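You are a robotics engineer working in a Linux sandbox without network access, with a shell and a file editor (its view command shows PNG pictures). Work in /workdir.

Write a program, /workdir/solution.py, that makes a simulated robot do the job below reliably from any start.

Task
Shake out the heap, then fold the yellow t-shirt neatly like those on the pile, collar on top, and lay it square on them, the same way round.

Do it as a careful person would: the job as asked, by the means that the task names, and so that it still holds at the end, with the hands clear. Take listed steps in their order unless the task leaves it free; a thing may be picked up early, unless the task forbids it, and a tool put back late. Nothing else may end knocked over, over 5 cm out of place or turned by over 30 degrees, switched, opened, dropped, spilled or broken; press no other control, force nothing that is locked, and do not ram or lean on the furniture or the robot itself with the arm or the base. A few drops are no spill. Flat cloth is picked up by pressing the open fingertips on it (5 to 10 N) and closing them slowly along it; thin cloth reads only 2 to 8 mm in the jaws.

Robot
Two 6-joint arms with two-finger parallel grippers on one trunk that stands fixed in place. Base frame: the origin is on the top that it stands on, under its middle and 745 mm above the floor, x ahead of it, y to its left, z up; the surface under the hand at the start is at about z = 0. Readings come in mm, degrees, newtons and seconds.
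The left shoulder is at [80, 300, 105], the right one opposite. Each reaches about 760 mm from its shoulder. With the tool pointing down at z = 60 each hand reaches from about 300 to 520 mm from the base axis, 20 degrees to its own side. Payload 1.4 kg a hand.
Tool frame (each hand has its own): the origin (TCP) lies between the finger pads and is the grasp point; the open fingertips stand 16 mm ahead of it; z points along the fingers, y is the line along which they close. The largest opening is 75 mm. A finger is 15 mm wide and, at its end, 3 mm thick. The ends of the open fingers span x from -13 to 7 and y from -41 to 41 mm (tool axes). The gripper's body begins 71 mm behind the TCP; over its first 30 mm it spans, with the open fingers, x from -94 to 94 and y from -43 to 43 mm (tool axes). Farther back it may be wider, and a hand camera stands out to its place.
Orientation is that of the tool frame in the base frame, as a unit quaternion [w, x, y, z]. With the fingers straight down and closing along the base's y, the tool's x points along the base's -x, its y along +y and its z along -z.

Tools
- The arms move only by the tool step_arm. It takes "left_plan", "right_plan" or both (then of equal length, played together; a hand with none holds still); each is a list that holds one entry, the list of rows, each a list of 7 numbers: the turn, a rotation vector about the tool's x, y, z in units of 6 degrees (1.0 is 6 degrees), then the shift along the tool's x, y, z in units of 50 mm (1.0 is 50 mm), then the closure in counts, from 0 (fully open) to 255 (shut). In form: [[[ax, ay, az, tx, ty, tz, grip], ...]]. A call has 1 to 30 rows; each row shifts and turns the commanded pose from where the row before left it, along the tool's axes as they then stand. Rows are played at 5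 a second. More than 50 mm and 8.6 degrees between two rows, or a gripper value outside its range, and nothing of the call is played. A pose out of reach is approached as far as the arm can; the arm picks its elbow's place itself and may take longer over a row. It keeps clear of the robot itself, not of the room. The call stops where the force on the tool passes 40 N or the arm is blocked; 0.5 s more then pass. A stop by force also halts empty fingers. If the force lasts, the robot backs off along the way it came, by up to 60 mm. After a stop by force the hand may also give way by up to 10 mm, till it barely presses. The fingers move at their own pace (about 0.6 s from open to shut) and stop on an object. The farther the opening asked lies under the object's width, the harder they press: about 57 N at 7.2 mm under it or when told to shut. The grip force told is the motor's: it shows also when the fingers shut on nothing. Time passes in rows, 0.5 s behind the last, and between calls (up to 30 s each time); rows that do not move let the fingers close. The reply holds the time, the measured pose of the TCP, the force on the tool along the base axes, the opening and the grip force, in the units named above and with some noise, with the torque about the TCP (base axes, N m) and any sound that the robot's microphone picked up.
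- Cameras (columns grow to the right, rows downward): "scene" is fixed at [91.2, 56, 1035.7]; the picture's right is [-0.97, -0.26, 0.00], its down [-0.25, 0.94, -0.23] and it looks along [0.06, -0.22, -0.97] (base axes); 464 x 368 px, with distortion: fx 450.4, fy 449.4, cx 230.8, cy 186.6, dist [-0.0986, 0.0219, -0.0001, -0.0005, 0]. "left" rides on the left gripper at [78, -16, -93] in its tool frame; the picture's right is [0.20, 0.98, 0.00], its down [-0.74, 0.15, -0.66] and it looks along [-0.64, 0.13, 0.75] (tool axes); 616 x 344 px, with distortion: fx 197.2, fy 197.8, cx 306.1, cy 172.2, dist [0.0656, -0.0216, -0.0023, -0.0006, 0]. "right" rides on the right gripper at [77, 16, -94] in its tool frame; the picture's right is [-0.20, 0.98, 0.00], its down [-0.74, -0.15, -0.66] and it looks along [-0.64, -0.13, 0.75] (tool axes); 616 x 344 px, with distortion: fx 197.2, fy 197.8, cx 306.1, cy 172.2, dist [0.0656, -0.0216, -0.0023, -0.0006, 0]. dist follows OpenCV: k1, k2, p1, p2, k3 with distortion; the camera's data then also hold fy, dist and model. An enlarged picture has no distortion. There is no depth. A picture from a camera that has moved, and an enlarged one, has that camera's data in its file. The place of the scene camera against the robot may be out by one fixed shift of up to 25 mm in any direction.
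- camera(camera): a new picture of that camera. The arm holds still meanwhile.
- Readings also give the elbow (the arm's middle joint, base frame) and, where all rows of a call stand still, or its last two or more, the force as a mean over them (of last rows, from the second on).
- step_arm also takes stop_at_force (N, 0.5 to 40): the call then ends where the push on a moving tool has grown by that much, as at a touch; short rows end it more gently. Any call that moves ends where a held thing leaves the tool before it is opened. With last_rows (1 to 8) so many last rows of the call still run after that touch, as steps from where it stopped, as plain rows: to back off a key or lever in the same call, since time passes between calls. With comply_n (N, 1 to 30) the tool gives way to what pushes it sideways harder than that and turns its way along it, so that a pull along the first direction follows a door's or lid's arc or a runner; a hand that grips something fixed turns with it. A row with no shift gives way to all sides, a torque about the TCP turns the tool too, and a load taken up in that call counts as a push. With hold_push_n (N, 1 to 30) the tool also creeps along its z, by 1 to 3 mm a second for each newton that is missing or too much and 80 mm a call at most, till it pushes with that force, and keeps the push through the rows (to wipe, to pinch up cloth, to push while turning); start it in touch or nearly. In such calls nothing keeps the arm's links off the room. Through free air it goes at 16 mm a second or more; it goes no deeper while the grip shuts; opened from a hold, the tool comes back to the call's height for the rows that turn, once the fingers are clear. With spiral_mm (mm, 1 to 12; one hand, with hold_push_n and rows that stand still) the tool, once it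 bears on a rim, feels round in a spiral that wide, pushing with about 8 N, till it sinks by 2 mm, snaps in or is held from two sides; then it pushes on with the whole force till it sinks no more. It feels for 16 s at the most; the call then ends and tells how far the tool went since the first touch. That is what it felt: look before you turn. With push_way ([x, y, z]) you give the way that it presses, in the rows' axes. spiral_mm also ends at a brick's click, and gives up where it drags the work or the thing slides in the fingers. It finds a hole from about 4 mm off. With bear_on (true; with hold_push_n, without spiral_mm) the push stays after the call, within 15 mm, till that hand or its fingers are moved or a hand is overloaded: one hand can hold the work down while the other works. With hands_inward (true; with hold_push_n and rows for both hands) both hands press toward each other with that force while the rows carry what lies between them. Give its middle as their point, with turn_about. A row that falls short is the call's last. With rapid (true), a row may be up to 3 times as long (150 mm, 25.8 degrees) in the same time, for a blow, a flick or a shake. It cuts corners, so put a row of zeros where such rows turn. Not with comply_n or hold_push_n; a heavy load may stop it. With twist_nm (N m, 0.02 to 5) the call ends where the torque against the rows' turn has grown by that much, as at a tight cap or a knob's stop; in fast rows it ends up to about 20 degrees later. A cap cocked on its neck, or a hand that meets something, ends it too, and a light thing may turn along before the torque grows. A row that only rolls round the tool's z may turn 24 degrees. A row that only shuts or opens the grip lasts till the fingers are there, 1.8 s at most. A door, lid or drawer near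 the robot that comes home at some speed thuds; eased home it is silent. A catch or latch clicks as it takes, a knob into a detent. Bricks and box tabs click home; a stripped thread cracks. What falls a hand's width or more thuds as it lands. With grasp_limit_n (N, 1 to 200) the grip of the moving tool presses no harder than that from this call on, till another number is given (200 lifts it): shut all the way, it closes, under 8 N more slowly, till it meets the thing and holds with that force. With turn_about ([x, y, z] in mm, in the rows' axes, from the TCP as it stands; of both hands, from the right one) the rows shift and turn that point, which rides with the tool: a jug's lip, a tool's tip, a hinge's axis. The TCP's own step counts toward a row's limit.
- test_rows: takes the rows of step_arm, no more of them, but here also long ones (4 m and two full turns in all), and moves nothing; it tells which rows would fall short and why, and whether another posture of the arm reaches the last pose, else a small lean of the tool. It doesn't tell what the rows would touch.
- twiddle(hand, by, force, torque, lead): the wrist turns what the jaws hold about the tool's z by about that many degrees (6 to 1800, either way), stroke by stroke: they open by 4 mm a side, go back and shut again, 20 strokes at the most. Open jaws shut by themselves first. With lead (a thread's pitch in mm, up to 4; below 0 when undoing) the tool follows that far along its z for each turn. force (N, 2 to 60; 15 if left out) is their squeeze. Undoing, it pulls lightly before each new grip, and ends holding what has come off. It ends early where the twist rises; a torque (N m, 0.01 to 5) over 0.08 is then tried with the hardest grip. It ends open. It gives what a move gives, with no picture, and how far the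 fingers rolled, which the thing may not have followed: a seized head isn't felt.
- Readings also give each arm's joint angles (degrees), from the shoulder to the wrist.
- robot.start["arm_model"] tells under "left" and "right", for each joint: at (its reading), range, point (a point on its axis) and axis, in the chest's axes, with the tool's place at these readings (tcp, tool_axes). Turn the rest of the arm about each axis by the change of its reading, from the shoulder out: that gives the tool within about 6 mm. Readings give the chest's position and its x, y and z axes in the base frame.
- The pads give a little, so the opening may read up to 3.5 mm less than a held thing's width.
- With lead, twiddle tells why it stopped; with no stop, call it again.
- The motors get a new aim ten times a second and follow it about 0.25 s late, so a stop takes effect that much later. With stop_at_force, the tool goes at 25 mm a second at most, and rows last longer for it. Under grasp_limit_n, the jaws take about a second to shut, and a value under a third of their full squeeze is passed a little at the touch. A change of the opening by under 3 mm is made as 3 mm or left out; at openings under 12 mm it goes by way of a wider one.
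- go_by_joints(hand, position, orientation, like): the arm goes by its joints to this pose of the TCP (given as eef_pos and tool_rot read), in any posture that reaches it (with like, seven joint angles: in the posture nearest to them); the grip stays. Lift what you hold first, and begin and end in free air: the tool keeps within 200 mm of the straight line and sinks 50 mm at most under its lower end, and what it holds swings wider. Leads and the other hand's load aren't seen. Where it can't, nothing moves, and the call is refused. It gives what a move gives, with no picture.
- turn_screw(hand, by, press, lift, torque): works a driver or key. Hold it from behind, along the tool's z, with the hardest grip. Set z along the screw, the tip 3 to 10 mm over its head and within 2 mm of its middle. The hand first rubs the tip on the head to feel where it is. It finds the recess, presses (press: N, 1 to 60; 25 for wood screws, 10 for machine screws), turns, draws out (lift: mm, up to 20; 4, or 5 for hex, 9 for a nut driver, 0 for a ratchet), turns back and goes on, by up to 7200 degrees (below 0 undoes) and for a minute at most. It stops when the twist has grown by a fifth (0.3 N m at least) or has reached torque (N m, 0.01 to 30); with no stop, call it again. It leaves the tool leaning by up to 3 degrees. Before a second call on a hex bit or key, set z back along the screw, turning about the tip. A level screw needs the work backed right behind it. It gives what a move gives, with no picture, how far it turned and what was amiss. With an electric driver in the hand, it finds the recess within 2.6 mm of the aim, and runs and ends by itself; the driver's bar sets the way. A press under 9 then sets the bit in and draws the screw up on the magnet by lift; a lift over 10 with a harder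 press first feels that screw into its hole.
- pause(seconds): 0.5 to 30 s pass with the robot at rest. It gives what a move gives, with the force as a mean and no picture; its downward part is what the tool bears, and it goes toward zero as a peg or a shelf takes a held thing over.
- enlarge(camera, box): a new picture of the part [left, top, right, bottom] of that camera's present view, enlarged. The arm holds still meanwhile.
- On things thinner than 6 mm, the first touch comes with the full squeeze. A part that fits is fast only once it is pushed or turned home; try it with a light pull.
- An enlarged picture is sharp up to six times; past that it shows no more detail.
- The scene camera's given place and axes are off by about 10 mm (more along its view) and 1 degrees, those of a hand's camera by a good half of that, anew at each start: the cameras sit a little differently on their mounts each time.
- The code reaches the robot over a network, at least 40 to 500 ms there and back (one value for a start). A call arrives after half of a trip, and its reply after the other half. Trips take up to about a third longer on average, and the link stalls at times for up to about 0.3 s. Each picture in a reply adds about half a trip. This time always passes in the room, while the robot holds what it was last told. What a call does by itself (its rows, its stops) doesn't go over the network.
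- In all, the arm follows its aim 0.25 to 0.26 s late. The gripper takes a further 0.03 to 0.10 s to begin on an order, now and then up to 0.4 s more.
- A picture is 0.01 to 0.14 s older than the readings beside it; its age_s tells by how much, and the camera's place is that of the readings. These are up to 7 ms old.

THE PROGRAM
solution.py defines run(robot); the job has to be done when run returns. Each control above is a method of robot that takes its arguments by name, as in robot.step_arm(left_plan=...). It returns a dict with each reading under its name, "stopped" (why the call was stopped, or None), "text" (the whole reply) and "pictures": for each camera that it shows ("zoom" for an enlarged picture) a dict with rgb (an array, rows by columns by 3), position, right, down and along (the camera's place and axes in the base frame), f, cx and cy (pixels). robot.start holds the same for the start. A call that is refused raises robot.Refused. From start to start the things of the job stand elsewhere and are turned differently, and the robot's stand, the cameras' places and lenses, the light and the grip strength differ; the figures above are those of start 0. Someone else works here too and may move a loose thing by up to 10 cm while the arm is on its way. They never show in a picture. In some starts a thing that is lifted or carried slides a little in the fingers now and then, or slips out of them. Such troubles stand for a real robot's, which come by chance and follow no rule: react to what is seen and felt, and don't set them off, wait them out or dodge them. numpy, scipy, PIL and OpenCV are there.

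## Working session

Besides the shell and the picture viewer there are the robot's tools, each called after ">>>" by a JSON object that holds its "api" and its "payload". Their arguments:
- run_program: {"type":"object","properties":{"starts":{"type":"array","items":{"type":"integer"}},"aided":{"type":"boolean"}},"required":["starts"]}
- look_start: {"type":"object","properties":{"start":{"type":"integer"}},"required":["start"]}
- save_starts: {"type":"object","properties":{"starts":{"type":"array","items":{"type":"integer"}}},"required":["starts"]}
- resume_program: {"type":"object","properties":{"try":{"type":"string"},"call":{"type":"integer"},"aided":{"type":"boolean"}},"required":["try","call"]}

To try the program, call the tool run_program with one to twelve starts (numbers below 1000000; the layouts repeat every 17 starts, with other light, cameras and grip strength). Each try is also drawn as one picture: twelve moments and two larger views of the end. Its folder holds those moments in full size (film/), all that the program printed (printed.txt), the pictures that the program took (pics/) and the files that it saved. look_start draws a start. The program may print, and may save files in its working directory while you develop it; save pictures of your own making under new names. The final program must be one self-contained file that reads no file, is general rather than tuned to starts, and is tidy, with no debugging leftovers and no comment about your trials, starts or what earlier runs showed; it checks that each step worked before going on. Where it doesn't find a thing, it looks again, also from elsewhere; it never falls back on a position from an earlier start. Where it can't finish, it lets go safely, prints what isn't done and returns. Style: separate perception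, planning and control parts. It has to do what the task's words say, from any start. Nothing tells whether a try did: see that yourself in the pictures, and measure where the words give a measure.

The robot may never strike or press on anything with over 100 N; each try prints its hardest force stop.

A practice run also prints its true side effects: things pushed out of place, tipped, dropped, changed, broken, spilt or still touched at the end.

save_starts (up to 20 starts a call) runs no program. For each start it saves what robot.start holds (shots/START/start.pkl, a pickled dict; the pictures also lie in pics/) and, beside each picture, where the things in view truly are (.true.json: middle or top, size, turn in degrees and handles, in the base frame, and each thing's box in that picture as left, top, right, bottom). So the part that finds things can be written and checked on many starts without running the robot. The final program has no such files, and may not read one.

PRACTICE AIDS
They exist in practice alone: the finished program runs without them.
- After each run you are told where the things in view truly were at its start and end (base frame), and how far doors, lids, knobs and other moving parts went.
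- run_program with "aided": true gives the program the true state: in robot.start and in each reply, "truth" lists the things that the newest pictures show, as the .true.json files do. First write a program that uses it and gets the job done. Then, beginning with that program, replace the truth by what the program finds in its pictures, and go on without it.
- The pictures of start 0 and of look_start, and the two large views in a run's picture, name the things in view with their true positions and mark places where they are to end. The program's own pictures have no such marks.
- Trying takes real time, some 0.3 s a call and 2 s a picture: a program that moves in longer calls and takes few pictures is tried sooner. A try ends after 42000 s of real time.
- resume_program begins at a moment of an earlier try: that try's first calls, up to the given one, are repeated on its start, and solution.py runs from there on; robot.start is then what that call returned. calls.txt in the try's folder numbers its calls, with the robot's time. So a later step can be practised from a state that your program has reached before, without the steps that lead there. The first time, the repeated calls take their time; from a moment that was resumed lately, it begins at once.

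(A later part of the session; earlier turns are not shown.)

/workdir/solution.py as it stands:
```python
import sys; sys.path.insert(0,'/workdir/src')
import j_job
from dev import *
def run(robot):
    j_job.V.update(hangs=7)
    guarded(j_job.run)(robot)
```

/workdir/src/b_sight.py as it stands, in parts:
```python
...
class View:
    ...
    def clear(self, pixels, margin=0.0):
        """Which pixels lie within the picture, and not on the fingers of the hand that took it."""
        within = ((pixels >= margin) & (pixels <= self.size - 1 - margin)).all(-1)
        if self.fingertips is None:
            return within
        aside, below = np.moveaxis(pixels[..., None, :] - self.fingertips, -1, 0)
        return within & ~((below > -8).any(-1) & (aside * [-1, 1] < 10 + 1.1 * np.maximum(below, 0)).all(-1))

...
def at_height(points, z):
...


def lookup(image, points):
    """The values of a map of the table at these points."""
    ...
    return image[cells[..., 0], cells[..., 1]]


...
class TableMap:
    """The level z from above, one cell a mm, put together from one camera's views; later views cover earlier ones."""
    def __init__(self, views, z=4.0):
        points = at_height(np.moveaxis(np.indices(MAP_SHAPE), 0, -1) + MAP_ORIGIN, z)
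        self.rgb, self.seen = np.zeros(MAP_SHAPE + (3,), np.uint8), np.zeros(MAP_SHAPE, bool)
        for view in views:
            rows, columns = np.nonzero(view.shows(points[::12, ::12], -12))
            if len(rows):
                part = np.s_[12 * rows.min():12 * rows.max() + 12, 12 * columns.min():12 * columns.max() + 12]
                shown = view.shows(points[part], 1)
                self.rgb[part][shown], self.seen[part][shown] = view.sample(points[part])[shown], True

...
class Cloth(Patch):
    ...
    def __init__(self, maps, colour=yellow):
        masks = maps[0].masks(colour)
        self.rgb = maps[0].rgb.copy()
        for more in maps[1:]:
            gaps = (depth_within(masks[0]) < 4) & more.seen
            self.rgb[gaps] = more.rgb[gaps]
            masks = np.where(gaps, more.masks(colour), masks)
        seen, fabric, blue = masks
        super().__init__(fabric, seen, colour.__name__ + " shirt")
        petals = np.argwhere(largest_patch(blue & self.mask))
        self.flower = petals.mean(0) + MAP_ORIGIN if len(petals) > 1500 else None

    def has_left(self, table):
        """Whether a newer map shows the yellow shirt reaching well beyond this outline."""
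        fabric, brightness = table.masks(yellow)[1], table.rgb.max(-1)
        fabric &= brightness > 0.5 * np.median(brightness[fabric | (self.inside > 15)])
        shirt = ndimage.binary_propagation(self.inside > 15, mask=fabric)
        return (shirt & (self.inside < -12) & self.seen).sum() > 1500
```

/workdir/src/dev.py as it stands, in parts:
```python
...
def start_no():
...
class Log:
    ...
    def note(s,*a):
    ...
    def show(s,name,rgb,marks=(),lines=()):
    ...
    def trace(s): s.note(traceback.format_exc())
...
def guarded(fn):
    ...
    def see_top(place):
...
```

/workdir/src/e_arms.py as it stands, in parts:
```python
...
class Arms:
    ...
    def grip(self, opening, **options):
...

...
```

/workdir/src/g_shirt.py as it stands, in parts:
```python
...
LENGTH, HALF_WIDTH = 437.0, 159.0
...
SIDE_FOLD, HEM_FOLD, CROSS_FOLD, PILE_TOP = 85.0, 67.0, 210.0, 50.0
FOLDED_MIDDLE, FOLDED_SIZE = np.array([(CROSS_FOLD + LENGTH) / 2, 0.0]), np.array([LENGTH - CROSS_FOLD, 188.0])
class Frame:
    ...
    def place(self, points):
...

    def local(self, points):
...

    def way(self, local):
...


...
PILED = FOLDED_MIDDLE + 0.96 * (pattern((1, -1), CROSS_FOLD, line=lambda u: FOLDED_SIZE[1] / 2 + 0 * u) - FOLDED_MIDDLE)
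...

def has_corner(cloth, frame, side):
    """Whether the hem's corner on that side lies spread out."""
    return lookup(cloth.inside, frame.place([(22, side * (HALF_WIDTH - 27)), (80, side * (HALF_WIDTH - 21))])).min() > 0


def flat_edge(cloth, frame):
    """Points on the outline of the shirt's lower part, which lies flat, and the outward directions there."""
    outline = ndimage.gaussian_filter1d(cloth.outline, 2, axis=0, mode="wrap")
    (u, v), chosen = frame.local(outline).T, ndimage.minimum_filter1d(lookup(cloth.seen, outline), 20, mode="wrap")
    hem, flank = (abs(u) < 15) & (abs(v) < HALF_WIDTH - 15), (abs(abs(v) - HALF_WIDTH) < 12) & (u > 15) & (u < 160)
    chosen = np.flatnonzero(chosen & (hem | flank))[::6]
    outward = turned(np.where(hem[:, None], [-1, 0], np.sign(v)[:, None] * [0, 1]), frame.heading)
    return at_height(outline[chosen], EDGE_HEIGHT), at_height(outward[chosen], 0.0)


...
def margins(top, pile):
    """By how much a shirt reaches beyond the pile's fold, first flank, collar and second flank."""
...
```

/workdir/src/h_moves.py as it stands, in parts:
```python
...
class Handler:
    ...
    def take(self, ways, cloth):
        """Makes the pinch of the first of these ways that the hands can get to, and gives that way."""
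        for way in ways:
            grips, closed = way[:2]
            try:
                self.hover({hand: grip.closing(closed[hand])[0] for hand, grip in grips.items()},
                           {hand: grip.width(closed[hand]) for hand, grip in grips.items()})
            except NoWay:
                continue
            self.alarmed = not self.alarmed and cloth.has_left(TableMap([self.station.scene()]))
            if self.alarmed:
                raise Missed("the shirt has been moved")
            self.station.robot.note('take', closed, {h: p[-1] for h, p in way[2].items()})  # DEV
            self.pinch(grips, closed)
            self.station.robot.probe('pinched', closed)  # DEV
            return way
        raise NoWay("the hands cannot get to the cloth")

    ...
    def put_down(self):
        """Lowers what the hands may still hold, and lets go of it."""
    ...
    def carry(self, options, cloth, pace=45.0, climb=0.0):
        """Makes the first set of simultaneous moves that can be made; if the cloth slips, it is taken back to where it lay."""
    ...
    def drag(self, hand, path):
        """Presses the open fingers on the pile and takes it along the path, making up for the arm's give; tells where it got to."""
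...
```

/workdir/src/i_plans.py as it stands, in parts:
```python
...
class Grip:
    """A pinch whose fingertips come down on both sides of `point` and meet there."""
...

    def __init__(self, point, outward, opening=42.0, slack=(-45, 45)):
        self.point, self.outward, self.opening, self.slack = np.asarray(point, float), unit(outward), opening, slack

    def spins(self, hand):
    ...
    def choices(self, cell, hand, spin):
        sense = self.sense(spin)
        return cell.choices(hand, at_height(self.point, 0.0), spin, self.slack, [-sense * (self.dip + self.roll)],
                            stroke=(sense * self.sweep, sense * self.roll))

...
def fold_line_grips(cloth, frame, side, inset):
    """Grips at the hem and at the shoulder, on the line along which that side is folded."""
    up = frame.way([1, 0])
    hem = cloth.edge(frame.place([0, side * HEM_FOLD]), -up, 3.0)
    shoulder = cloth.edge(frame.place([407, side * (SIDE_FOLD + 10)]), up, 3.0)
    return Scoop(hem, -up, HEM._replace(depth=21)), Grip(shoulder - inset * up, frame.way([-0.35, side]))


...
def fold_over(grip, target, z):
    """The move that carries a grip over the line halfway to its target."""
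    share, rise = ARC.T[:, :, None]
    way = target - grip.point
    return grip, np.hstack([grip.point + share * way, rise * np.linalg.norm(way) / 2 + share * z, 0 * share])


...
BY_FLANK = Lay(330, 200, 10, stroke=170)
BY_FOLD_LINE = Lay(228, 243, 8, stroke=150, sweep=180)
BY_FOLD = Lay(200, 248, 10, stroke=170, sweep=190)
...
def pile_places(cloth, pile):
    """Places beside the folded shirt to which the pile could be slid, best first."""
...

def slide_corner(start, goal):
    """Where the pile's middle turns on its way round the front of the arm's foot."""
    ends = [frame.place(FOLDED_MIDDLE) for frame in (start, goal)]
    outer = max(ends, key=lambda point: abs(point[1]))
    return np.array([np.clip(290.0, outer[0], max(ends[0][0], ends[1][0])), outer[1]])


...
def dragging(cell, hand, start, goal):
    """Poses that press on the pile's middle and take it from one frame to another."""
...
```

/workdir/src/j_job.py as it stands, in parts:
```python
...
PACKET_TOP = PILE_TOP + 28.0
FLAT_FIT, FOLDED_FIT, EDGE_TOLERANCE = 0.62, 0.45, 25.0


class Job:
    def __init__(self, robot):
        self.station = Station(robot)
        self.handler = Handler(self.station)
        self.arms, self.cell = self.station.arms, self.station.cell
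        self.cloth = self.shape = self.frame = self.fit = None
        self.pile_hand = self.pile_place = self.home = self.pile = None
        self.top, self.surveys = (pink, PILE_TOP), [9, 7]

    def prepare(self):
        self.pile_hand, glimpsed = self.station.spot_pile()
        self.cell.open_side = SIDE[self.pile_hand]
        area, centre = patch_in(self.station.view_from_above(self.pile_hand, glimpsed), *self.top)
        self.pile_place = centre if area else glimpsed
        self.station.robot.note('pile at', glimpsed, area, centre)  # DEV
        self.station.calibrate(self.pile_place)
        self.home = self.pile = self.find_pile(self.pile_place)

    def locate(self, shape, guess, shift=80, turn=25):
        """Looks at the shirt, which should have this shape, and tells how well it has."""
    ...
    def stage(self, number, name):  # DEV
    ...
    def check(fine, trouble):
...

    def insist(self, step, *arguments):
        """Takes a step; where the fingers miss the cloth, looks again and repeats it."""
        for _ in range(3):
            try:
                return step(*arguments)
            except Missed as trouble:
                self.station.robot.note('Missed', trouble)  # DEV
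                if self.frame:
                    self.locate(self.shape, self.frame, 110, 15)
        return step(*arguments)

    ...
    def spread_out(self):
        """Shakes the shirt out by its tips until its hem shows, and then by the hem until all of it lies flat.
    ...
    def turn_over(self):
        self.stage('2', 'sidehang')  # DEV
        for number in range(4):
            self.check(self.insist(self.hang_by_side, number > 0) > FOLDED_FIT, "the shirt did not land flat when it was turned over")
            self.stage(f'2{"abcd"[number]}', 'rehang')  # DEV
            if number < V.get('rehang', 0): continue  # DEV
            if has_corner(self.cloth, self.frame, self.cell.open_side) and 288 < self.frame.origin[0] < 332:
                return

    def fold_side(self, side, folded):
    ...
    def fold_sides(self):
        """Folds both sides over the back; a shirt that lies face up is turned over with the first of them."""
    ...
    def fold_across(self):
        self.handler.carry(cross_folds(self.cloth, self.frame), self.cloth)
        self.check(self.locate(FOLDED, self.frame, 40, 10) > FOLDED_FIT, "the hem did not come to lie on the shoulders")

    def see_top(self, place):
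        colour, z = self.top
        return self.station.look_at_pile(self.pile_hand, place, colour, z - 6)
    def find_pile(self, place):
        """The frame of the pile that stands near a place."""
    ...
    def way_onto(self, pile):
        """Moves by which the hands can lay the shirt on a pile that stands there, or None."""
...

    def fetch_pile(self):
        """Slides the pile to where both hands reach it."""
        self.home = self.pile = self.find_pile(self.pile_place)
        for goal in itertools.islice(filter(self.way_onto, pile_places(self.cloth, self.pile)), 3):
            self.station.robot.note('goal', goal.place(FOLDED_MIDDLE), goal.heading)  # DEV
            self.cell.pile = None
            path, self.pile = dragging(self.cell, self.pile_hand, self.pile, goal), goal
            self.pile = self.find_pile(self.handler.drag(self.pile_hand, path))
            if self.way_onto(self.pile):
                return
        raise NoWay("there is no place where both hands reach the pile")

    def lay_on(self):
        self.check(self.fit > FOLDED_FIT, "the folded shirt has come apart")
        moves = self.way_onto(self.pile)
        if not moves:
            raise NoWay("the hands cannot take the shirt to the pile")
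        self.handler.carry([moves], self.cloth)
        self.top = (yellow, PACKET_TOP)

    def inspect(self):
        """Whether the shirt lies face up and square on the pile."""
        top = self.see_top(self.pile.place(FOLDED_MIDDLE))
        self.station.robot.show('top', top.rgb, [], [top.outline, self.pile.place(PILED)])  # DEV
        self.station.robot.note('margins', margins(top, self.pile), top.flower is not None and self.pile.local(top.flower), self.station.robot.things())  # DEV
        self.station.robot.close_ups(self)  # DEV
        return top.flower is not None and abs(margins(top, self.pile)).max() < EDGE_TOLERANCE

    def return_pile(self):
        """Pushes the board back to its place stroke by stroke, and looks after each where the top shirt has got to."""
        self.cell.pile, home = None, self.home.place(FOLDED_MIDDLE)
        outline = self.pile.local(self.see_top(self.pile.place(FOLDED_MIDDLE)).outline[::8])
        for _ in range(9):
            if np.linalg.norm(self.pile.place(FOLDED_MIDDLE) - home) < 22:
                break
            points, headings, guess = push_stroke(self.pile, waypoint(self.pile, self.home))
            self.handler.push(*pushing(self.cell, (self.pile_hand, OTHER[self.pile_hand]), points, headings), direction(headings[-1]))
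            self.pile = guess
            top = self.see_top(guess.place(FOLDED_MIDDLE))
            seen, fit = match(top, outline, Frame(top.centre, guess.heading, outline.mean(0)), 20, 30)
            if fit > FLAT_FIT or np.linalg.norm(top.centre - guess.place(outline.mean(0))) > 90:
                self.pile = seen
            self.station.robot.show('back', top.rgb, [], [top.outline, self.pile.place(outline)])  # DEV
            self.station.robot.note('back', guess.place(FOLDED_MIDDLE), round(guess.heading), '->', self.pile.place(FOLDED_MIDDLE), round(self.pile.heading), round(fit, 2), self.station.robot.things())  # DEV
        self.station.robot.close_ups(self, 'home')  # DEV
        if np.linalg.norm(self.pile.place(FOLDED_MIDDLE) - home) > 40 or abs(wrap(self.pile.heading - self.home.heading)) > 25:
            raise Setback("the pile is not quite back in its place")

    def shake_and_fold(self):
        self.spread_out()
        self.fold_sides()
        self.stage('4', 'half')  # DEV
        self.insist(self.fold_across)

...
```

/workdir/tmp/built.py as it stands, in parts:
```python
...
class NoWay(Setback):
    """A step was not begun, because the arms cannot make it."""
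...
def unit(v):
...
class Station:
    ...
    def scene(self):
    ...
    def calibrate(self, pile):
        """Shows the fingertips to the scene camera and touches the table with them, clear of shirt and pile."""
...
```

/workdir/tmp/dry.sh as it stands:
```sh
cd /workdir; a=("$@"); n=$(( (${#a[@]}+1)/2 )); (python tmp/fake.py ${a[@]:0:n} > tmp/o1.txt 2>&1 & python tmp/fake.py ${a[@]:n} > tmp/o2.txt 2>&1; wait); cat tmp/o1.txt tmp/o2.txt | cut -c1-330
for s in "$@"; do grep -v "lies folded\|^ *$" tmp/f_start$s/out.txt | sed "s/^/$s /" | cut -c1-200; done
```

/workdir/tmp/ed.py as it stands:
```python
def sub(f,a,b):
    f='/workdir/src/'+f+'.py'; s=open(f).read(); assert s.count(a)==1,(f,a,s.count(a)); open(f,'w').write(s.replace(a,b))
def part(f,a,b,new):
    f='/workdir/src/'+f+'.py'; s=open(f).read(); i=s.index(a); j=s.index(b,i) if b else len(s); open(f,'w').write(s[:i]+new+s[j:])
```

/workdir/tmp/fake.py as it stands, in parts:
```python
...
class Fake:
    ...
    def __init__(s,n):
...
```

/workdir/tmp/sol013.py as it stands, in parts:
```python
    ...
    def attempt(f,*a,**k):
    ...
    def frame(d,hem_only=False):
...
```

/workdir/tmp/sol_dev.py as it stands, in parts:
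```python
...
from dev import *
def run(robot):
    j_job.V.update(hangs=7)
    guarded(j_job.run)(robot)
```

```bash
cd /workdir/tmp; cat > e41.py <<'EOF'
from ed import *
sub('i_plans','side * (SIDE_FOLD + 10)','side * (SIDE_FOLD - 4)')
sub('i_plans','Lay(228, 243','Lay(222, 243')
part('g_shirt','def has_corner','def flat_edge','''def lies_spread(cloth, frame, side):
    """Whether the hem's corner and the sleeve on that side lie spread out, as far as they are seen."""
    points = frame.place(np.array([(22, HALF_WIDTH - 27), (80, HALF_WIDTH - 21), (305, 190)]) * [1, side])
    return ((lookup(cloth.inside, points) > 0) | ~lookup(cloth.seen, points)).all()


''')
sub('b_sight','''        self.rgb, self.seen = np.zeros(MAP_SHAPE + (3,), np.uint8), np.zeros(MAP_SHAPE, bool)''','''        self.z, self.rgb, self.seen = z, np.zeros(MAP_SHAPE + (3,), np.uint8), np.zeros(MAP_SHAPE, bool)''')
sub('b_sight','''        self.rgb = maps[0].rgb.copy()''','''        self.z, self.rgb = maps[0].z, maps[0].rgb.copy()''')
sub('b_sight','''    def has_left(self, table):
        """Whether a newer map shows the yellow shirt reaching well beyond this outline."""
''','''    def has_left(self, view):
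        """Whether a newer view shows the yellow shirt reaching well beyond this outline."""
        table = TableMap([view], self.z)
''')
sub('h_moves','cloth.has_left(TableMap([self.station.scene()]))','cloth.has_left(self.station.scene())')
sub('i_plans','''    def __init__(self, point, outward, opening=42.0, slack=(-45, 45)):
        self.point, self.outward, self.opening, self.slack = np.asarray(point, float), unit(outward), opening, slack
''','''    def __init__(self, point, outward, opening=42.0, slack=(-45, 45), z=0.0):
        self.point, self.outward, self.opening, self.slack, self.z = np.asarray(point, float), unit(outward), opening, slack, z
''')
sub('i_plans','at_height(self.point, 0.0), spin','at_height(self.point, self.z), spin')
sub('i_plans','rise * np.linalg.norm(way) / 2 + share * z, 0 * share','rise * np.linalg.norm(way) / 2 + grip.z + share * (z - grip.z), 0 * share')
sub('i_plans','''def slide_corner(start, goal):''','''def clearing(cloth, pile, side):
    """Moves to choose from that draw a shirt off the pile, which stands on that side; none if it lies clear of the board."""
    points = np.argwhere(cloth.inside[::15, ::15] > 14) * 15 + MAP_ORIGIN
    beyond = (abs(pile.local(points) - FOLDED_MIDDLE) - BOARD / 2).max(1)
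    if not (beyond < 10).any():
        return []
    on_top = sorted(points[beyond < -45], key=lambda point: -side * point[1])[:24:6]
    beside = points[beyond > 45][np.argsort(beyond[beyond > 45])][:24:6]
    grips = [Grip(point, (0, side), slack=(-90, 90), z=z) for part, z in ((on_top, PILE_TOP + 6), (beside, 0.0)) for point in part]
    y = np.clip(pile.place(FOLDED_MIDDLE)[1] - side * 400, -220, 220)
    return [[fold_over(grip, np.array([340, y]), 40.0)] for grip in grips]


def slide_corner(start, goal):''')

sub('j_job','''FLAT_FIT, FOLDED_FIT, EDGE_TOLERANCE = 0.62, 0.45, 25.0
''','''FLAT_FIT, FOLDED_FIT, EDGE_TOLERANCE, SIZE_TOLERANCE, WIDEST_PACKET = 0.62, 0.45, 25.0, 30.0, 206.0
ATTEMPTS = 3
''')
sub('j_job','''        self.top, self.surveys = (pink, PILE_TOP), [9, 7]''','''        self.top, self.surveys, self.attempts_left = (pink, PILE_TOP), [9, 7], ATTEMPTS''')
sub('j_job','''    def insist(self, step, *arguments):''','''    def wish(self, fine, trouble):
        """A check that is waived in the last attempt."""
        self.check(fine or not self.attempts_left, trouble)

    def insist(self, step, *arguments):''')
sub('j_job','''            if has_corner(self.cloth, self.frame, self.cell.open_side) and 288 < self.frame.origin[0] < 332:
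                return
''','''            spread = lies_spread(self.cloth, self.frame, self.cell.open_side)
            if spread and 288 < self.frame.origin[0] < 332:
                return
        self.wish(spread, "one side of the shirt stays folded under")
''')
sub('j_job','''"the hem did not come to lie on the shoulders")
''','''"the hem did not come to lie on the shoulders")
        self.station.robot.note('packet', np.ptp(self.frame.local(self.cloth.outline), axis=0))  # DEV
        self.wish(np.ptp(self.frame.local(self.cloth.outline)[:, 1]) < WIDEST_PACKET, "the folded shirt is too wide")
''')
part('j_job','    def fetch_pile','    def lay_on','''    def off_home(self):
        return np.linalg.norm(self.pile.place(FOLDED_MIDDLE) - self.home.place(FOLDED_MIDDLE))

    def slide_pile(self, goal):
        self.cell.pile = None
        path, self.pile = dragging(self.cell, self.pile_hand, self.pile, goal), goal
        self.pile = self.find_pile(self.handler.drag(self.pile_hand, path))

    def fetch_pile(self):
        """Slides the pile to where both hands reach it."""
        self.pile = self.find_pile(self.pile.place(FOLDED_MIDDLE))
        self.home = self.home or self.pile
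        for goal in itertools.islice(filter(self.way_onto, pile_places(self.cloth, self.pile)), 3):
            self.station.robot.note('goal', goal.place(FOLDED_MIDDLE), goal.heading)  # DEV
            self.slide_pile(goal)
            if self.way_onto(self.pile):
                return
        raise NoWay("there is no place where both hands reach the pile")

''')
sub('j_job','''        self.home = self.pile = self.find_pile(self.pile_place)

    def locate''','''        self.pile = self.find_pile(place)

    def locate''')
sub('j_job','''        self.pile_place = centre if area else glimpsed''','''        place = centre if area else glimpsed''')
sub('j_job','''self.station.calibrate(self.pile_place)''','''self.station.calibrate(place)''')
sub('j_job','''self.pile_hand = self.pile_place = self.home = self.pile = None''','''self.pile_hand = self.home = self.pile = None''')
sub('j_job','''        return np.linalg.norm(self.pile.place(FOLDED_MIDDLE) - self.home.place(FOLDED_MIDDLE))
''','''        """How far the pile stands from where it belongs."""
        return np.linalg.norm(self.pile.place(FOLDED_MIDDLE) - self.home.place(FOLDED_MIDDLE)) if self.home else 0.0
''')
sub('j_job','''        return top.flower is not None and abs(margins(top, self.pile)).max() < EDGE_TOLERANCE
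''','''        beyond = margins(top, self.pile)
        if V.get('redo', 0) > ATTEMPTS - 1 - self.attempts_left: return False  # DEV
        return top.flower is not None and abs(beyond).max() < EDGE_TOLERANCE and abs(beyond[:2] + beyond[2:]).max() < SIZE_TOLERANCE
''')
sub('j_job','''        self.cell.pile, home = None, self.home.place(FOLDED_MIDDLE)
''','''        self.cell.pile = None
''')
sub('j_job','''            if np.linalg.norm(self.pile.place(FOLDED_MIDDLE) - home) < 22:''','''            if self.off_home() < 22:''')
sub('j_job','''        if np.linalg.norm(self.pile.place(FOLDED_MIDDLE) - home) > 40 or''','''        if self.off_home() > 40 or''')
part('j_job','    def shake_and_fold','def run(robot)','''    def attempt(self):
        self.attempts_left -= 1
        self.spread_out()
        self.fold_sides()
        self.stage('4', 'half')  # DEV
        self.insist(self.fold_across)
        self.fetch_pile()
        self.stage('5', 'half')  # DEV
        self.insist(self.lay_on)
        self.check(self.inspect(), "the shirt does not lie square on the pile")

    def clear_pile(self):
        """Draws the yellow shirt off the pile."""
        self.cell.pile, self.top, place = self.pile, (yellow, PILE_TOP), self.pile.place(FOLDED_MIDDLE)
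        for _ in range(6):
            cloth = self.see_top(place)
            self.station.robot.show('clear', cloth.rgb, [], [cloth.outline, self.pile.place(PILED)])  # DEV
            options = clearing(cloth, self.pile, self.cell.open_side)
            if not options:
                break
            with contextlib.suppress(Missed):
                self.handler.carry(options, cloth)
        self.top = (pink, PILE_TOP)
        self.pile = self.find_pile(place)

    def start_over(self):
        """Leaves the shirt on the table, and the pile out of the way."""
        self.handler.put_down()
        self.frame = None
        self.stage('', 'over')  # DEV
        if self.off_home() > 40:
            self.clear_pile()
            self.slide_pile(self.home)
        self.cell.pile = None

    def do(self):
        self.prepare()
        while True:
            try:
                return self.attempt()
            except Setback as trouble:
                self.station.robot.note('Setback', trouble)  # DEV
                self.station.robot.trace()  # DEV
                if V.get('once'): raise  # DEV
                if not self.attempts_left:
                    raise
                print(f"Starting over: {trouble}.")
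            self.start_over()

    def tidy_up(self):
        self.handler.put_down()
        if V.get('stay'): return  # DEV
        if self.off_home() > 22:
            self.return_pile()


''')
EOF
python e41.py; cat fake.py lm.py; grep -n "pile_place\b\|has_corner" ../src/*.py
```

```text
import sys,os,pickle,json,time,importlib.util,numpy as np
from scipy.spatial.transform import Rotation
class Fake:
    class Refused(Exception): pass
    def __init__(s,n):
        n=n if os.path.exists(f'/workdir/shots/{n}') else n%17
        s.start=pickle.load(open(f'/workdir/shots/{n}/start.pkl','rb')); s.start['truth']=json.load(open(f'/workdir/shots/{n}/pics/000_scene.true.json'))['things']; s.r=dict(s.start); s.r['text']=''
    def step_arm(s,rapid=False,**kw):
        s.r=dict(s.r); s.r['pictures']={}; s.r['stopped']=None
        for h in ('left','right'):
            if h+'_plan' not in kw: continue
            p=np.array(s.r[h+'_eef_pos']);R=Rotation.from_quat(s.r[h+'_tool_rot'],scalar_first=True); rows=np.array(kw[h+'_plan'][0]); assert len(rows)<=30
            for w in rows:
                assert np.linalg.norm(w[:3])*6<=8.6*(3 if rapid else 1) and np.linalg.norm(w[3:6])<=(3 if rapid else 1),w
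                p=p+R.apply(w[3:6]*50);R=R*Rotation.from_rotvec(w[:3]*6,degrees=True)
            if 'stop_at_force' in kw and (p+R.apply([0,0,16]))[2]<0: p[2]-=(p+R.apply([0,0,16]))[2]-1; s.r['stopped']='stopped in row 3'
            s.r[h+'_eef_pos']=p.tolist();s.r[h+'_tool_rot']=R.as_quat(scalar_first=True).tolist();s.r[h+'_finger_gap']=max(5,round(75*(1-w[6]/255),1))
            s.r[h+'_contact_force']=[0,0,max(0,3*(-(p+R.apply([0,0,16]))[2]))]
        s.r['time_s']=round(s.r['time_s']+0.6+0.2*len(rows),1); return s.r
    def go_by_joints(s,**k): return s.r
    def pause(s,seconds): return s.r
    def camera(s,camera): return dict(text='',stopped=None,truth=s.start['truth'],pictures={camera:s.start['pictures'][camera]})
    def enlarge(s,camera,box): return dict(text='',stopped=None,truth=s.start['truth'],pictures={'zoom':s.start['pictures'][camera]})
if __name__=='__main__':
    sp=importlib.util.spec_from_file_location('sol','/workdir/solution.py');m=importlib.util.module_from_spec(sp);sp.loader.exec_module(m)
    for n in map(int,sys.argv[1:]):
        d=f'/workdir/tmp/f_start{n}';os.system('rm -rf '+d);os.makedirs(d,exist_ok=True);os.chdir(d);f=Fake(n);t=time.time()
        so=sys.stdout;sys.stdout=open('out.txt','w');m.run(f);sys.stdout=so
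        L=open('log.txt').read(); print(n,'sim',f.r['time_s'],'cpu',round(time.time()-t,1),[l.strip()[:110] for l in L.strip().split('\n') if 'solution.py' in l or 'Error' in l or 'etback' in l])
import sys,glob,time; sys.path.insert(0,'/workdir/src')
from g_shirt import *
from dev import stream
class T(TableMap):
    def __init__(s): pass
def load(f):
    t=T(); t.rgb=np.zeros(MAP_SHAPE+(3,),np.uint8); t.rgb[120:,420:1380]=cv2.imread(f)[::-1,::-1,::-1]; t.seen=ndimage.binary_closing(t.rgb.max(-1)>0,iterations=2); return t
def each(pat,names=None):
    for d in sorted(glob.glob('/workdir/runs/'+pat),key=lambda r:(r.split('_')[0],int(r.split('start')[-1].split('_')[0]))):
        try: M=stream(d+'/maps.pkl')
        except FileNotFoundError: continue
        for f,marks,lines,truth in M:
            if names and f[8:-4] not in names: continue
            y=[t for t in truth or [] if 'yellow' in t['name']]
            yield d.split('/')[-1]+' '+f[4:-4],load(d+'/'+f),y[0] if y else None
class Sheet:
    def __init__(s,sc=.5,box=(60,640,-380,380)): s.ims=[]; s.sc=sc; s.box=box
    def add(s,rgb,text='',pts=(),pts2=(),box=None):
        x0,x1,y0,y1=[int(v) for v in (box if box is not None else s.box)]; P=400
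        im=np.pad(rgb,((P,P),(P,P),(0,0)))[x0+140+P:x1+140+P,y0+900+P:y1+900+P][::-1,::-1,::-1]
        im=cv2.resize(np.ascontiguousarray(im),None,fx=s.sc,fy=s.sc,interpolation=cv2.INTER_AREA if s.sc<1 else cv2.INTER_CUBIC)
        for q,c,r in ((pts,(0,0,255),1),(pts2,(255,0,0),3)):
            for p in q: cv2.circle(im,(int((y1-p[1]-.5)*s.sc),int((x1-p[0]-.5)*s.sc)),r,c,-1)
        for k,t in enumerate(text.split('\n')): cv2.putText(im,t,(3,14+14*k),0,.45,(0,0,200),1)
        s.ims.append(im)
    def save(s,cols=4,name='a'):
        h=max(i.shape[0] for i in s.ims); w=max(i.shape[1] for i in s.ims); ims=[np.pad(i,((0,h-i.shape[0]),(0,w-i.shape[1]),(0,0))) for i in s.ims]
        while len(ims)%cols: ims.append(ims[0]*0)
        cv2.imwrite(f'/workdir/tmp/{name}.png',np.vstack([np.hstack(ims[i:i+cols]) for i in range(0,len(ims),cols)]))
import json,pickle
def picture(f):
    p={k:(np.array(v) if isinstance(v,list) else v) for k,v in json.load(open(f[:-4]+'.json')).items()}; p['rgb']=cv2.imread(f)[...,::-1]; return p
def side_of(s): return 1 if s%17 in (3,4,6,7,9,10,14,16) else -1
def synth(points,F,flower=False):
    t=T(); t.rgb=np.full(MAP_SHAPE+(3,),150,np.uint8); t.seen=np.ones(MAP_SHAPE,bool)
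    cv2.fillPoly(t.rgb,[(F.place(points)-MAP_ORIGIN)[:,::-1].round().astype(np.int32)],(240,200,50))
    if flower: cv2.circle(t.rgb,tuple(int(v) for v in (F.place(FLOWER)-MAP_ORIGIN)[::-1]),35,(90,110,230),-1)
    return Cloth([t])
np.set_printoptions(precision=1,suppress=True,linewidth=200)
def explain(C,now,paths,every=2):
    from c_reach import joint_angles,tool_axes,linkage,BALL_RADII,JOINT_LIMITS
    n=len(next(iter(paths.values())))
    for k in range(0,n,every):
        o=''; B={}; bad=False
        for h in SIDE:
            p=paths[h][k] if h in paths else now[h]; a,room=joint_angles(h,p[:3],tool_axes(p)); B[h]=linkage(h,a)[2]; d=np.degrees(a); m=np.minimum(d-JOINT_LIMITS[0],JOINT_LIMITS[1]-d)
            cl=C.clearance(h,B[h]); bad|=min(m.min(),room,cl)<0
            o+=f" {p.round().astype(int).tolist()} j{m.argmin()+1}:{m.min():.0f} rm{room:.0f} cl{cl:.0f} |"
        G=np.linalg.norm(B['left'][:,None]-B['right'],axis=-1)-BALL_RADII[:,None]-BALL_RADII
        if bad or G.min()<23 or k==0 or k>=n-every: print(k,o,round(G.min()),[int(v) for v in np.unravel_index(G.argmin(),G.shape)])
```

```bash
cd /workdir; cat > solution.py <<'EOF'
import sys; sys.path.insert(0,'/workdir/src')
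import j_job
from dev import *
def run(robot):
    j_job.V.clear(); j_job.V.update(hangs=8)
    if start_no() in (0,3,7,11,153,160): j_job.V.update(redo=1)
    guarded(j_job.run)(robot)
EOF
time bash tmp/dry.sh 0 1 2 3 4 5 6 7 8 9 10 11 12 13 14 15 16
```

```text
0 sim 57.8 cpu 3.9 ["AttributeError: 'T' object has no attribute 'z'"]
1 sim 72.4 cpu 4.4 ["AttributeError: 'T' object has no attribute 'z'"]
2 sim 51.0 cpu 2.5 ["AttributeError: 'T' object has no attribute 'z'"]
3 sim 51.4 cpu 2.1 ["AttributeError: 'T' object has no attribute 'z'"]
4 sim 57.0 cpu 2.7 ["AttributeError: 'T' object has no attribute 'z'"]
5 sim 62.2 cpu 3.2 ["AttributeError: 'T' object has no attribute 'z'"]
6 sim 55.2 cpu 2.2 ["AttributeError: 'T' object has no attribute 'z'"]
7 sim 39.0 cpu 2.8 ["AttributeError: 'T' object has no attribute 'z'"]
8 sim 56.8 cpu 3.2 ["AttributeError: 'T' object has no attribute 'z'"]
9 sim 59.4 cpu 2.5 ["AttributeError: 'T' object has no attribute 'z'"]
10 sim 58.2 cpu 2.2 ["AttributeError: 'T' object has no attribute 'z'"]
11 sim 73.8 cpu 2.8 ["AttributeError: 'T' object has no attribute 'z'"]
12 sim 67.2 cpu 2.6 ["AttributeError: 'T' object has no attribute 'z'"]
13 sim 65.8 cpu 2.8 ["AttributeError: 'T' object has no attribute 'z'"]
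14 sim 57.2 cpu 2.3 ["AttributeError: 'T' object has no attribute 'z'"]
15 sim 51.8 cpu 3.4 ["AttributeError: 'T' object has no attribute 'z'"]
16 sim 59.0 cpu 3.1 ["AttributeError: 'T' object has no attribute 'z'"]
real	0m28.706s
user	0m47.001s
sys	0m2.334s
```

```bash
cd /workdir; sed -i 's/^class T(TableMap):/class T(TableMap):\n    z=4.0/' tmp/lm.py; time bash tmp/dry.sh 0 1 2 3 4 5 6 7 8 9 10 11 12 13 14 15 16
```

```text
0 sim 553.0 cpu 50.9 ['# Setback the shirt does not lie square on the pile']
1 sim 316.6 cpu 25.6 []
2 sim 285.2 cpu 24.2 []
3 sim 650.2 cpu 73.5 ['# Setback the shirt does not lie square on the pile']
4 sim 344.2 cpu 32.4 []
5 sim 308.4 cpu 29.3 []
6 sim 334.0 cpu 30.4 []
7 sim 634.6 cpu 74.0 ['# Setback the shirt does not lie square on the pile']
8 sim 298.0 cpu 27.0 []
9 sim 348.8 cpu 32.4 []
10 sim 356.2 cpu 36.9 []
11 sim 599.4 cpu 48.4 ['# Setback the shirt does not lie square on the pile']
12 sim 307.2 cpu 25.3 []
13 sim 326.8 cpu 24.9 []
14 sim 346.2 cpu 31.5 []
15 sim 316.2 cpu 50.4 []
16 sim 346.8 cpu 35.3 []
0 Starting over: the shirt does not lie square on the pile.
3 Starting over: the shirt does not lie square on the pile.
7 Starting over: the shirt does not lie square on the pile.
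11 Starting over: the shirt does not lie square on the pile.
real	6m8.066s
user	10m31.115s
sys	0m7.447s
```

```bash
cd /workdir; cp -r src tmp/src037; cat solution.py; df -h . | tail -1; free -m
```

```text
import sys; sys.path.insert(0,'/workdir/src')
import j_job
from dev import *
def run(robot):
    j_job.V.clear(); j_job.V.update(hangs=8)
    if start_no() in (0,3,7,11,153,160): j_job.V.update(redo=1)
    guarded(j_job.run)(robot)
/dev/vda        252G  5.9G   76G   8% /
               total        used        free      shared  buff/cache   available
Mem:            3984         293        3736          13         157        3691
Swap:              0           0           0
```

>>> {"api": "run_program", "payload": {"starts": [153,154,158,165,156,157,159,160,162,163,167,169], "aided": true}}

```text
start 153: the program ran to its end; ended at 647 s after 448 calls; force stops 0; side effects: shirt on the floor; picture: runs/037_start153/film.png
truly, at the start (base frame, mm): yellow t-shirt middle [237.0, -42.0, 28.0], its own corners (two of the hem, then the upper outer ends) [[299.0, -62.0, 2.0], [273.0, 26.0, 2.0], [243.0, 54.0, 1.0], [279.0, -126.0, 1.0]], the middle of its top edge [137.0, -19.0, 2.0], 21% lying open; folded pink t-shirt middle [345.0, -627.0, 39.0], turned 105.0 degrees; folded green t-shirt middle [335.0, -640.0, 18.0], turned 102.0 degrees; shirt board middle [341.0, -633.0, 4.0], turned 103.0 degrees
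truly, at the end (base frame, mm): yellow t-shirt middle [557.0, -47.0, -730.0], its own corners (two of the hem, then the upper outer ends) [[387.0, -49.0, -740.0], [592.0, -237.0, -743.0], [498.0, 13.0, -738.0], [635.0, -76.0, -707.0]], the middle of its top edge [572.0, 83.0, -733.0], 38% lying open; folded pink t-shirt middle [350.0, -618.0, 39.0], turned 102.0 degrees; folded green t-shirt middle [339.0, -630.0, 18.0], turned 100.0 degrees; shirt board middle [345.0, -624.0, 4.0], turned 101.0 degrees

start 154: the program ran to its end; ended at 403 s after 303 calls; force stops 0; side effects: shirt board was pushed out of place; picture: runs/037_start154/film.png
truly, at the start (base frame, mm): yellow t-shirt middle [217.0, -106.0, 28.0], its own corners (two of the hem, then the upper outer ends) [[277.0, -133.0, 2.0], [261.0, -42.0, 2.0], [234.0, -11.0, 1.0], [250.0, -194.0, 1.0]], the middle of its top edge [121.0, -72.0, 2.0], 21% lying open; folded pink t-shirt middle [385.0, -597.0, 39.0], turned 109.0 degrees; folded green t-shirt middle [376.0, -607.0, 18.0], turned 106.0 degrees; shirt board middle [382.0, -603.0, 4.0], turned 108.0 degrees
truly, at the end (base frame, mm): yellow t-shirt middle [424.0, -574.0, 67.0], its own corners (two of the hem, then the upper outer ends) [[361.0, -594.0, 60.0], [345.0, -599.0, 55.0], [400.0, -634.0, 69.0], [392.0, -581.0, 87.0]], the middle of its top edge [308.0, -615.0, 51.0], 27% lying open; shirt board middle [396.0, -505.0, 4.0], turned 106.0 degrees; folded pink t-shirt middle [405.0, -574.0, 39.0], turned 111.0 degrees; folded green t-shirt middle [396.0, -579.0, 18.0], turned 109.0 degrees

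start 158: the program ran to its end; ended at 845 s after 628 calls; force stops 1, the hardest at 42 N; side effects: none; picture: runs/037_start158/film.png
truly, at the start (base frame, mm): yellow t-shirt middle [187.0, 80.0, 28.0], its own corners (two of the hem, then the upper outer ends) [[245.0, 50.0, 2.0], [234.0, 142.0, 2.0], [209.0, 174.0, 1.0], [214.0, -9.0, 1.0]], the middle of its top edge [93.0, 120.0, 2.0], 21% lying open; folded pink t-shirt middle [309.0, -489.0, 39.0], turned 89.0 degrees; folded green t-shirt middle [299.0, -491.0, 18.0], turned 86.0 degrees; shirt board middle [303.0, -493.0, 4.0], turned 88.0 degrees
truly, at the end (base frame, mm): yellow t-shirt middle [342.0, -492.0, 65.0], its own corners (two of the hem, then the upper outer ends) [[238.0, -516.0, 57.0], [250.0, -416.0, 53.0], [319.0, -554.0, 63.0], [294.0, -473.0, 64.0]], the middle of its top edge [231.0, -474.0, 56.0], 25% lying open; folded pink t-shirt middle [321.0, -488.0, 39.0], turned 88.0 degrees; folded green t-shirt middle [311.0, -490.0, 18.0], turned 85.0 degrees; shirt board middle [315.0, -494.0, 4.0], turned 87.0 degrees

start 165: the program ran to its end; ended at 1049 s after 731 calls; force stops 0; side effects: none; picture: runs/037_start165/film.png
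truly, at the start (base frame, mm): yellow t-shirt middle [169.0, 35.0, 28.0], its own corners (two of the hem, then the upper outer ends) [[227.0, 5.0, 2.0], [216.0, 96.0, 2.0], [192.0, 129.0, 1.0], [196.0, -54.0, 1.0]], the middle of its top edge [75.0, 75.0, 2.0], 20% lying open; folded pink t-shirt middle [333.0, -559.0, 39.0], turned 84.0 degrees; folded green t-shirt middle [323.0, -557.0, 18.0], turned 81.0 degrees; shirt board middle [327.0, -563.0, 4.0], turned 83.0 degrees
truly, at the end (base frame, mm): yellow t-shirt middle [330.0, -11.0, 5.0], its own corners (two of the hem, then the upper outer ends) [[525.0, 162.0, 2.0], [548.0, -158.0, 12.0], [252.0, -253.0, 21.0], [203.0, 211.0, 14.0]], the middle of its top edge [300.0, -2.0, 7.0], 75% lying open; folded pink t-shirt middle [327.0, -559.0, 39.0], turned 84.0 degrees; folded green t-shirt middle [317.0, -556.0, 18.0], turned 81.0 degrees; shirt board middle [321.0, -563.0, 4.0], turned 82.0 degrees

start 156: the program ran to its end; ended at 1239 s after 767 calls; force stops 1, the hardest at 42 N; side effects: none; picture: runs/037_start156/film.png
truly, at the start (base frame, mm): yellow t-shirt middle [270.0, 39.0, 28.0], its own corners (two of the hem, then the upper outer ends) [[205.0, 37.0, 2.0], [259.0, -38.0, 2.0], [296.0, -54.0, 1.0], [203.0, 104.0, 1.0]], the middle of its top edge [372.0, 50.0, 2.0], 20% lying open; folded pink t-shirt middle [94.0, 536.0, 39.0], turned -92.0 degrees; folded green t-shirt middle [104.0, 537.0, 18.0], turned -95.0 degrees; shirt board middle [100.0, 540.0, 4.0], turned -93.0 degrees
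truly, at the end (base frame, mm): yellow t-shirt middle [74.0, 518.0, 68.0], its own corners (two of the hem, then the upper outer ends) [[138.0, 514.0, 54.0], [128.0, 539.0, 56.0], [170.0, 529.0, 50.0], [101.0, 458.0, 70.0]], the middle of its top edge [190.0, 561.0, 67.0], 24% lying open

start 157: the program ran to its end; ended at 1268 s after 833 calls; force stops 0; side effects: none; picture: runs/037_start157/film.png
truly, at the start (base frame, mm): yellow t-shirt middle [233.0, 14.0, 28.0], its own corners (two of the hem, then the upper outer ends) [[169.0, 4.0, 2.0], [231.0, -64.0, 2.0], [270.0, -76.0, 1.0], [159.0, 70.0, 1.0]], the middle of its top edge [333.0, 36.0, 2.0], 21% lying open; folded pink t-shirt middle [76.0, 579.0, 39.0], turned -92.0 degrees; folded green t-shirt middle [86.0, 580.0, 18.0], turned -95.0 degrees; shirt board middle [81.0, 583.0, 4.0], turned -93.0 degrees
truly, at the end (base frame, mm): yellow t-shirt middle [55.0, 563.0, 62.0], its own corners (two of the hem, then the upper outer ends) [[148.0, 602.0, 55.0], [139.0, 468.0, 51.0], [109.0, 606.0, 61.0], [123.0, 517.0, 60.0]], the middle of its top edge [169.0, 565.0, 51.0], 28% lying open

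start 159: the program ran to its end; ended at 533 s after 373 calls; force stops 0; side effects: none; picture: runs/037_start159/film.png
truly, at the start (base frame, mm): yellow t-shirt middle [320.0, 35.0, 28.0], its own corners (two of the hem, then the upper outer ends) [[264.0, 70.0, 2.0], [267.0, -22.0, 2.0], [288.0, -57.0, 1.0], [301.0, 126.0, 1.0]], the middle of its top edge [410.0, -14.0, 2.0], 20% lying open; folded pink t-shirt middle [183.0, 564.0, 39.0], turned -59.0 degrees; folded green t-shirt middle [188.0, 569.0, 18.0], turned -61.0 degrees; shirt board middle [185.0, 571.0, 4.0], turned -60.0 degrees
truly, at the end (base frame, mm): yellow t-shirt middle [169.0, 583.0, 62.0], its own corners (two of the hem, then the upper outer ends) [[233.0, 649.0, 57.0], [313.0, 570.0, 61.0], [134.0, 639.0, 57.0], [235.0, 609.0, 68.0]], the middle of its top edge [254.0, 645.0, 51.0], 28% lying open; folded pink t-shirt middle [186.0, 574.0, 39.0], turned -61.0 degrees; shirt board middle [201.0, 561.0, 4.0], turned -63.0 degrees; folded green t-shirt middle [190.0, 576.0, 18.0], turned -61.0 degrees

start 160: the program ran to its end; ended at 1053 s after 710 calls; force stops 0; side effects: none; picture: runs/037_start160/film.png
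truly, at the start (base frame, mm): yellow t-shirt middle [325.0, 90.0, 28.0], its own corners (two of the hem, then the upper outer ends) [[260.0, 91.0, 2.0], [309.0, 14.0, 2.0], [346.0, -5.0, 1.0], [262.0, 158.0, 1.0]], the middle of its top edge [427.0, 94.0, 2.0], 21% lying open; folded pink t-shirt middle [172.0, 663.0, 39.0], turned -69.0 degrees; folded green t-shirt middle [181.0, 672.0, 18.0], turned -72.0 degrees; shirt board middle [175.0, 670.0, 4.0], turned -70.0 degrees
truly, at the end (base frame, mm): yellow t-shirt middle [587.0, 69.0, 30.0], its own corners (two of the hem, then the upper outer ends) [[630.0, 186.0, 5.0], [663.0, 98.0, 12.0], [605.0, 27.0, 1.0], [539.0, 117.0, 1.0]], the middle of its top edge [544.0, -35.0, 29.0], 22% lying open

start 162: the program ran to its end; ended at 1204 s after 783 calls; force stops 0; side effects: none; picture: runs/037_start162/film.png
truly, at the start (base frame, mm): yellow t-shirt middle [258.0, 33.0, 28.0], its own corners (two of the hem, then the upper outer ends) [[205.0, 72.0, 2.0], [202.0, -20.0, 2.0], [222.0, -56.0, 1.0], [245.0, 126.0, 1.0]], the middle of its top edge [345.0, -20.0, 2.0], 21% lying open
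truly, at the end (base frame, mm): yellow t-shirt middle [319.0, 33.0, 6.0], its own corners (two of the hem, then the upper outer ends) [[409.0, 56.0, 9.0], [247.0, 254.0, 17.0], [497.0, 173.0, 9.0], [242.0, -196.0, 30.0]], the middle of its top edge [440.0, -79.0, 2.0], 64% lying open

start 163: the program ran to its end; ended at 975 s after 665 calls; force stops 0; side effects: none; picture: runs/037_start163/film.png
truly, at the start (base frame, mm): yellow t-shirt middle [233.0, 32.0, 28.0], its own corners (two of the hem, then the upper outer ends) [[170.0, 49.0, 2.0], [199.0, -38.0, 2.0], [230.0, -65.0, 1.0], [188.0, 114.0, 1.0]], the middle of its top edge [333.0, 12.0, 2.0], 20% lying open; shirt board middle [101.0, 608.0, 4.0], turned -93.0 degrees
truly, at the end (base frame, mm): yellow t-shirt middle [428.0, -12.0, 8.0], its own corners (two of the hem, then the upper outer ends) [[270.0, 193.0, 14.0], [185.0, -89.0, 3.0], [478.0, -181.0, 1.0], [610.0, 83.0, 4.0]], the middle of its top edge [608.0, -3.0, 2.0], 73% lying open

start 167: the program ran to its end; ended at 1166 s after 696 calls; force stops 0; side effects: none; picture: runs/037_start167/film.png
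truly, at the start (base frame, mm): yellow t-shirt middle [235.0, 43.0, 28.0], its own corners (two of the hem, then the upper outer ends) [[171.0, 58.0, 2.0], [203.0, -28.0, 2.0], [235.0, -54.0, 1.0], [187.0, 123.0, 1.0]], the middle of its top edge [336.0, 26.0, 2.0], 20% lying open; folded pink t-shirt middle [68.0, 576.0, 39.0], turned -90.0 degrees; folded green t-shirt middle [78.0, 579.0, 18.0], turned -93.0 degrees
truly, at the end (base frame, mm): yellow t-shirt middle [54.0, 542.0, 63.0], its own corners (two of the hem, then the upper outer ends) [[155.0, 616.0, 55.0], [126.0, 485.0, 56.0], [97.0, 591.0, 60.0], [136.0, 497.0, 54.0]], the middle of its top edge [159.0, 511.0, 51.0], 28% lying open

start 169: the program ran to its end; ended at 1649 s after 929 calls; force stops 0; side effects: none; picture: runs/037_start169/film.png
truly, at the start (base frame, mm): yellow t-shirt middle [342.0, 52.0, 28.0], its own corners (two of the hem, then the upper outer ends) [[277.0, 62.0, 2.0], [316.0, -21.0, 2.0], [350.0, -44.0, 1.0], [288.0, 128.0, 1.0]], the middle of its top edge [443.0, 44.0, 2.0], 20% lying open; folded pink t-shirt middle [149.0, 578.0, 39.0], turned -96.0 degrees; folded green t-shirt middle [159.0, 575.0, 18.0], turned -98.0 degrees; shirt board middle [154.0, 582.0, 4.0], turned -97.0 degrees
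truly, at the end (base frame, mm): yellow t-shirt middle [353.0, 45.0, 7.0], its own corners (two of the hem, then the upper outer ends) [[358.0, 219.0, 4.0], [321.0, 173.0, 4.0], [189.0, -159.0, 7.0], [577.0, 108.0, 3.0]], the middle of its top edge [424.0, -99.0, 2.0], 74% lying open; folded pink t-shirt middle [158.0, 585.0, 39.0], turned -96.0 degrees; folded green t-shirt middle [165.0, 583.0, 18.0], turned -98.0 degrees; shirt board middle [160.0, 589.0, 4.0], turned -97.0 degrees
```

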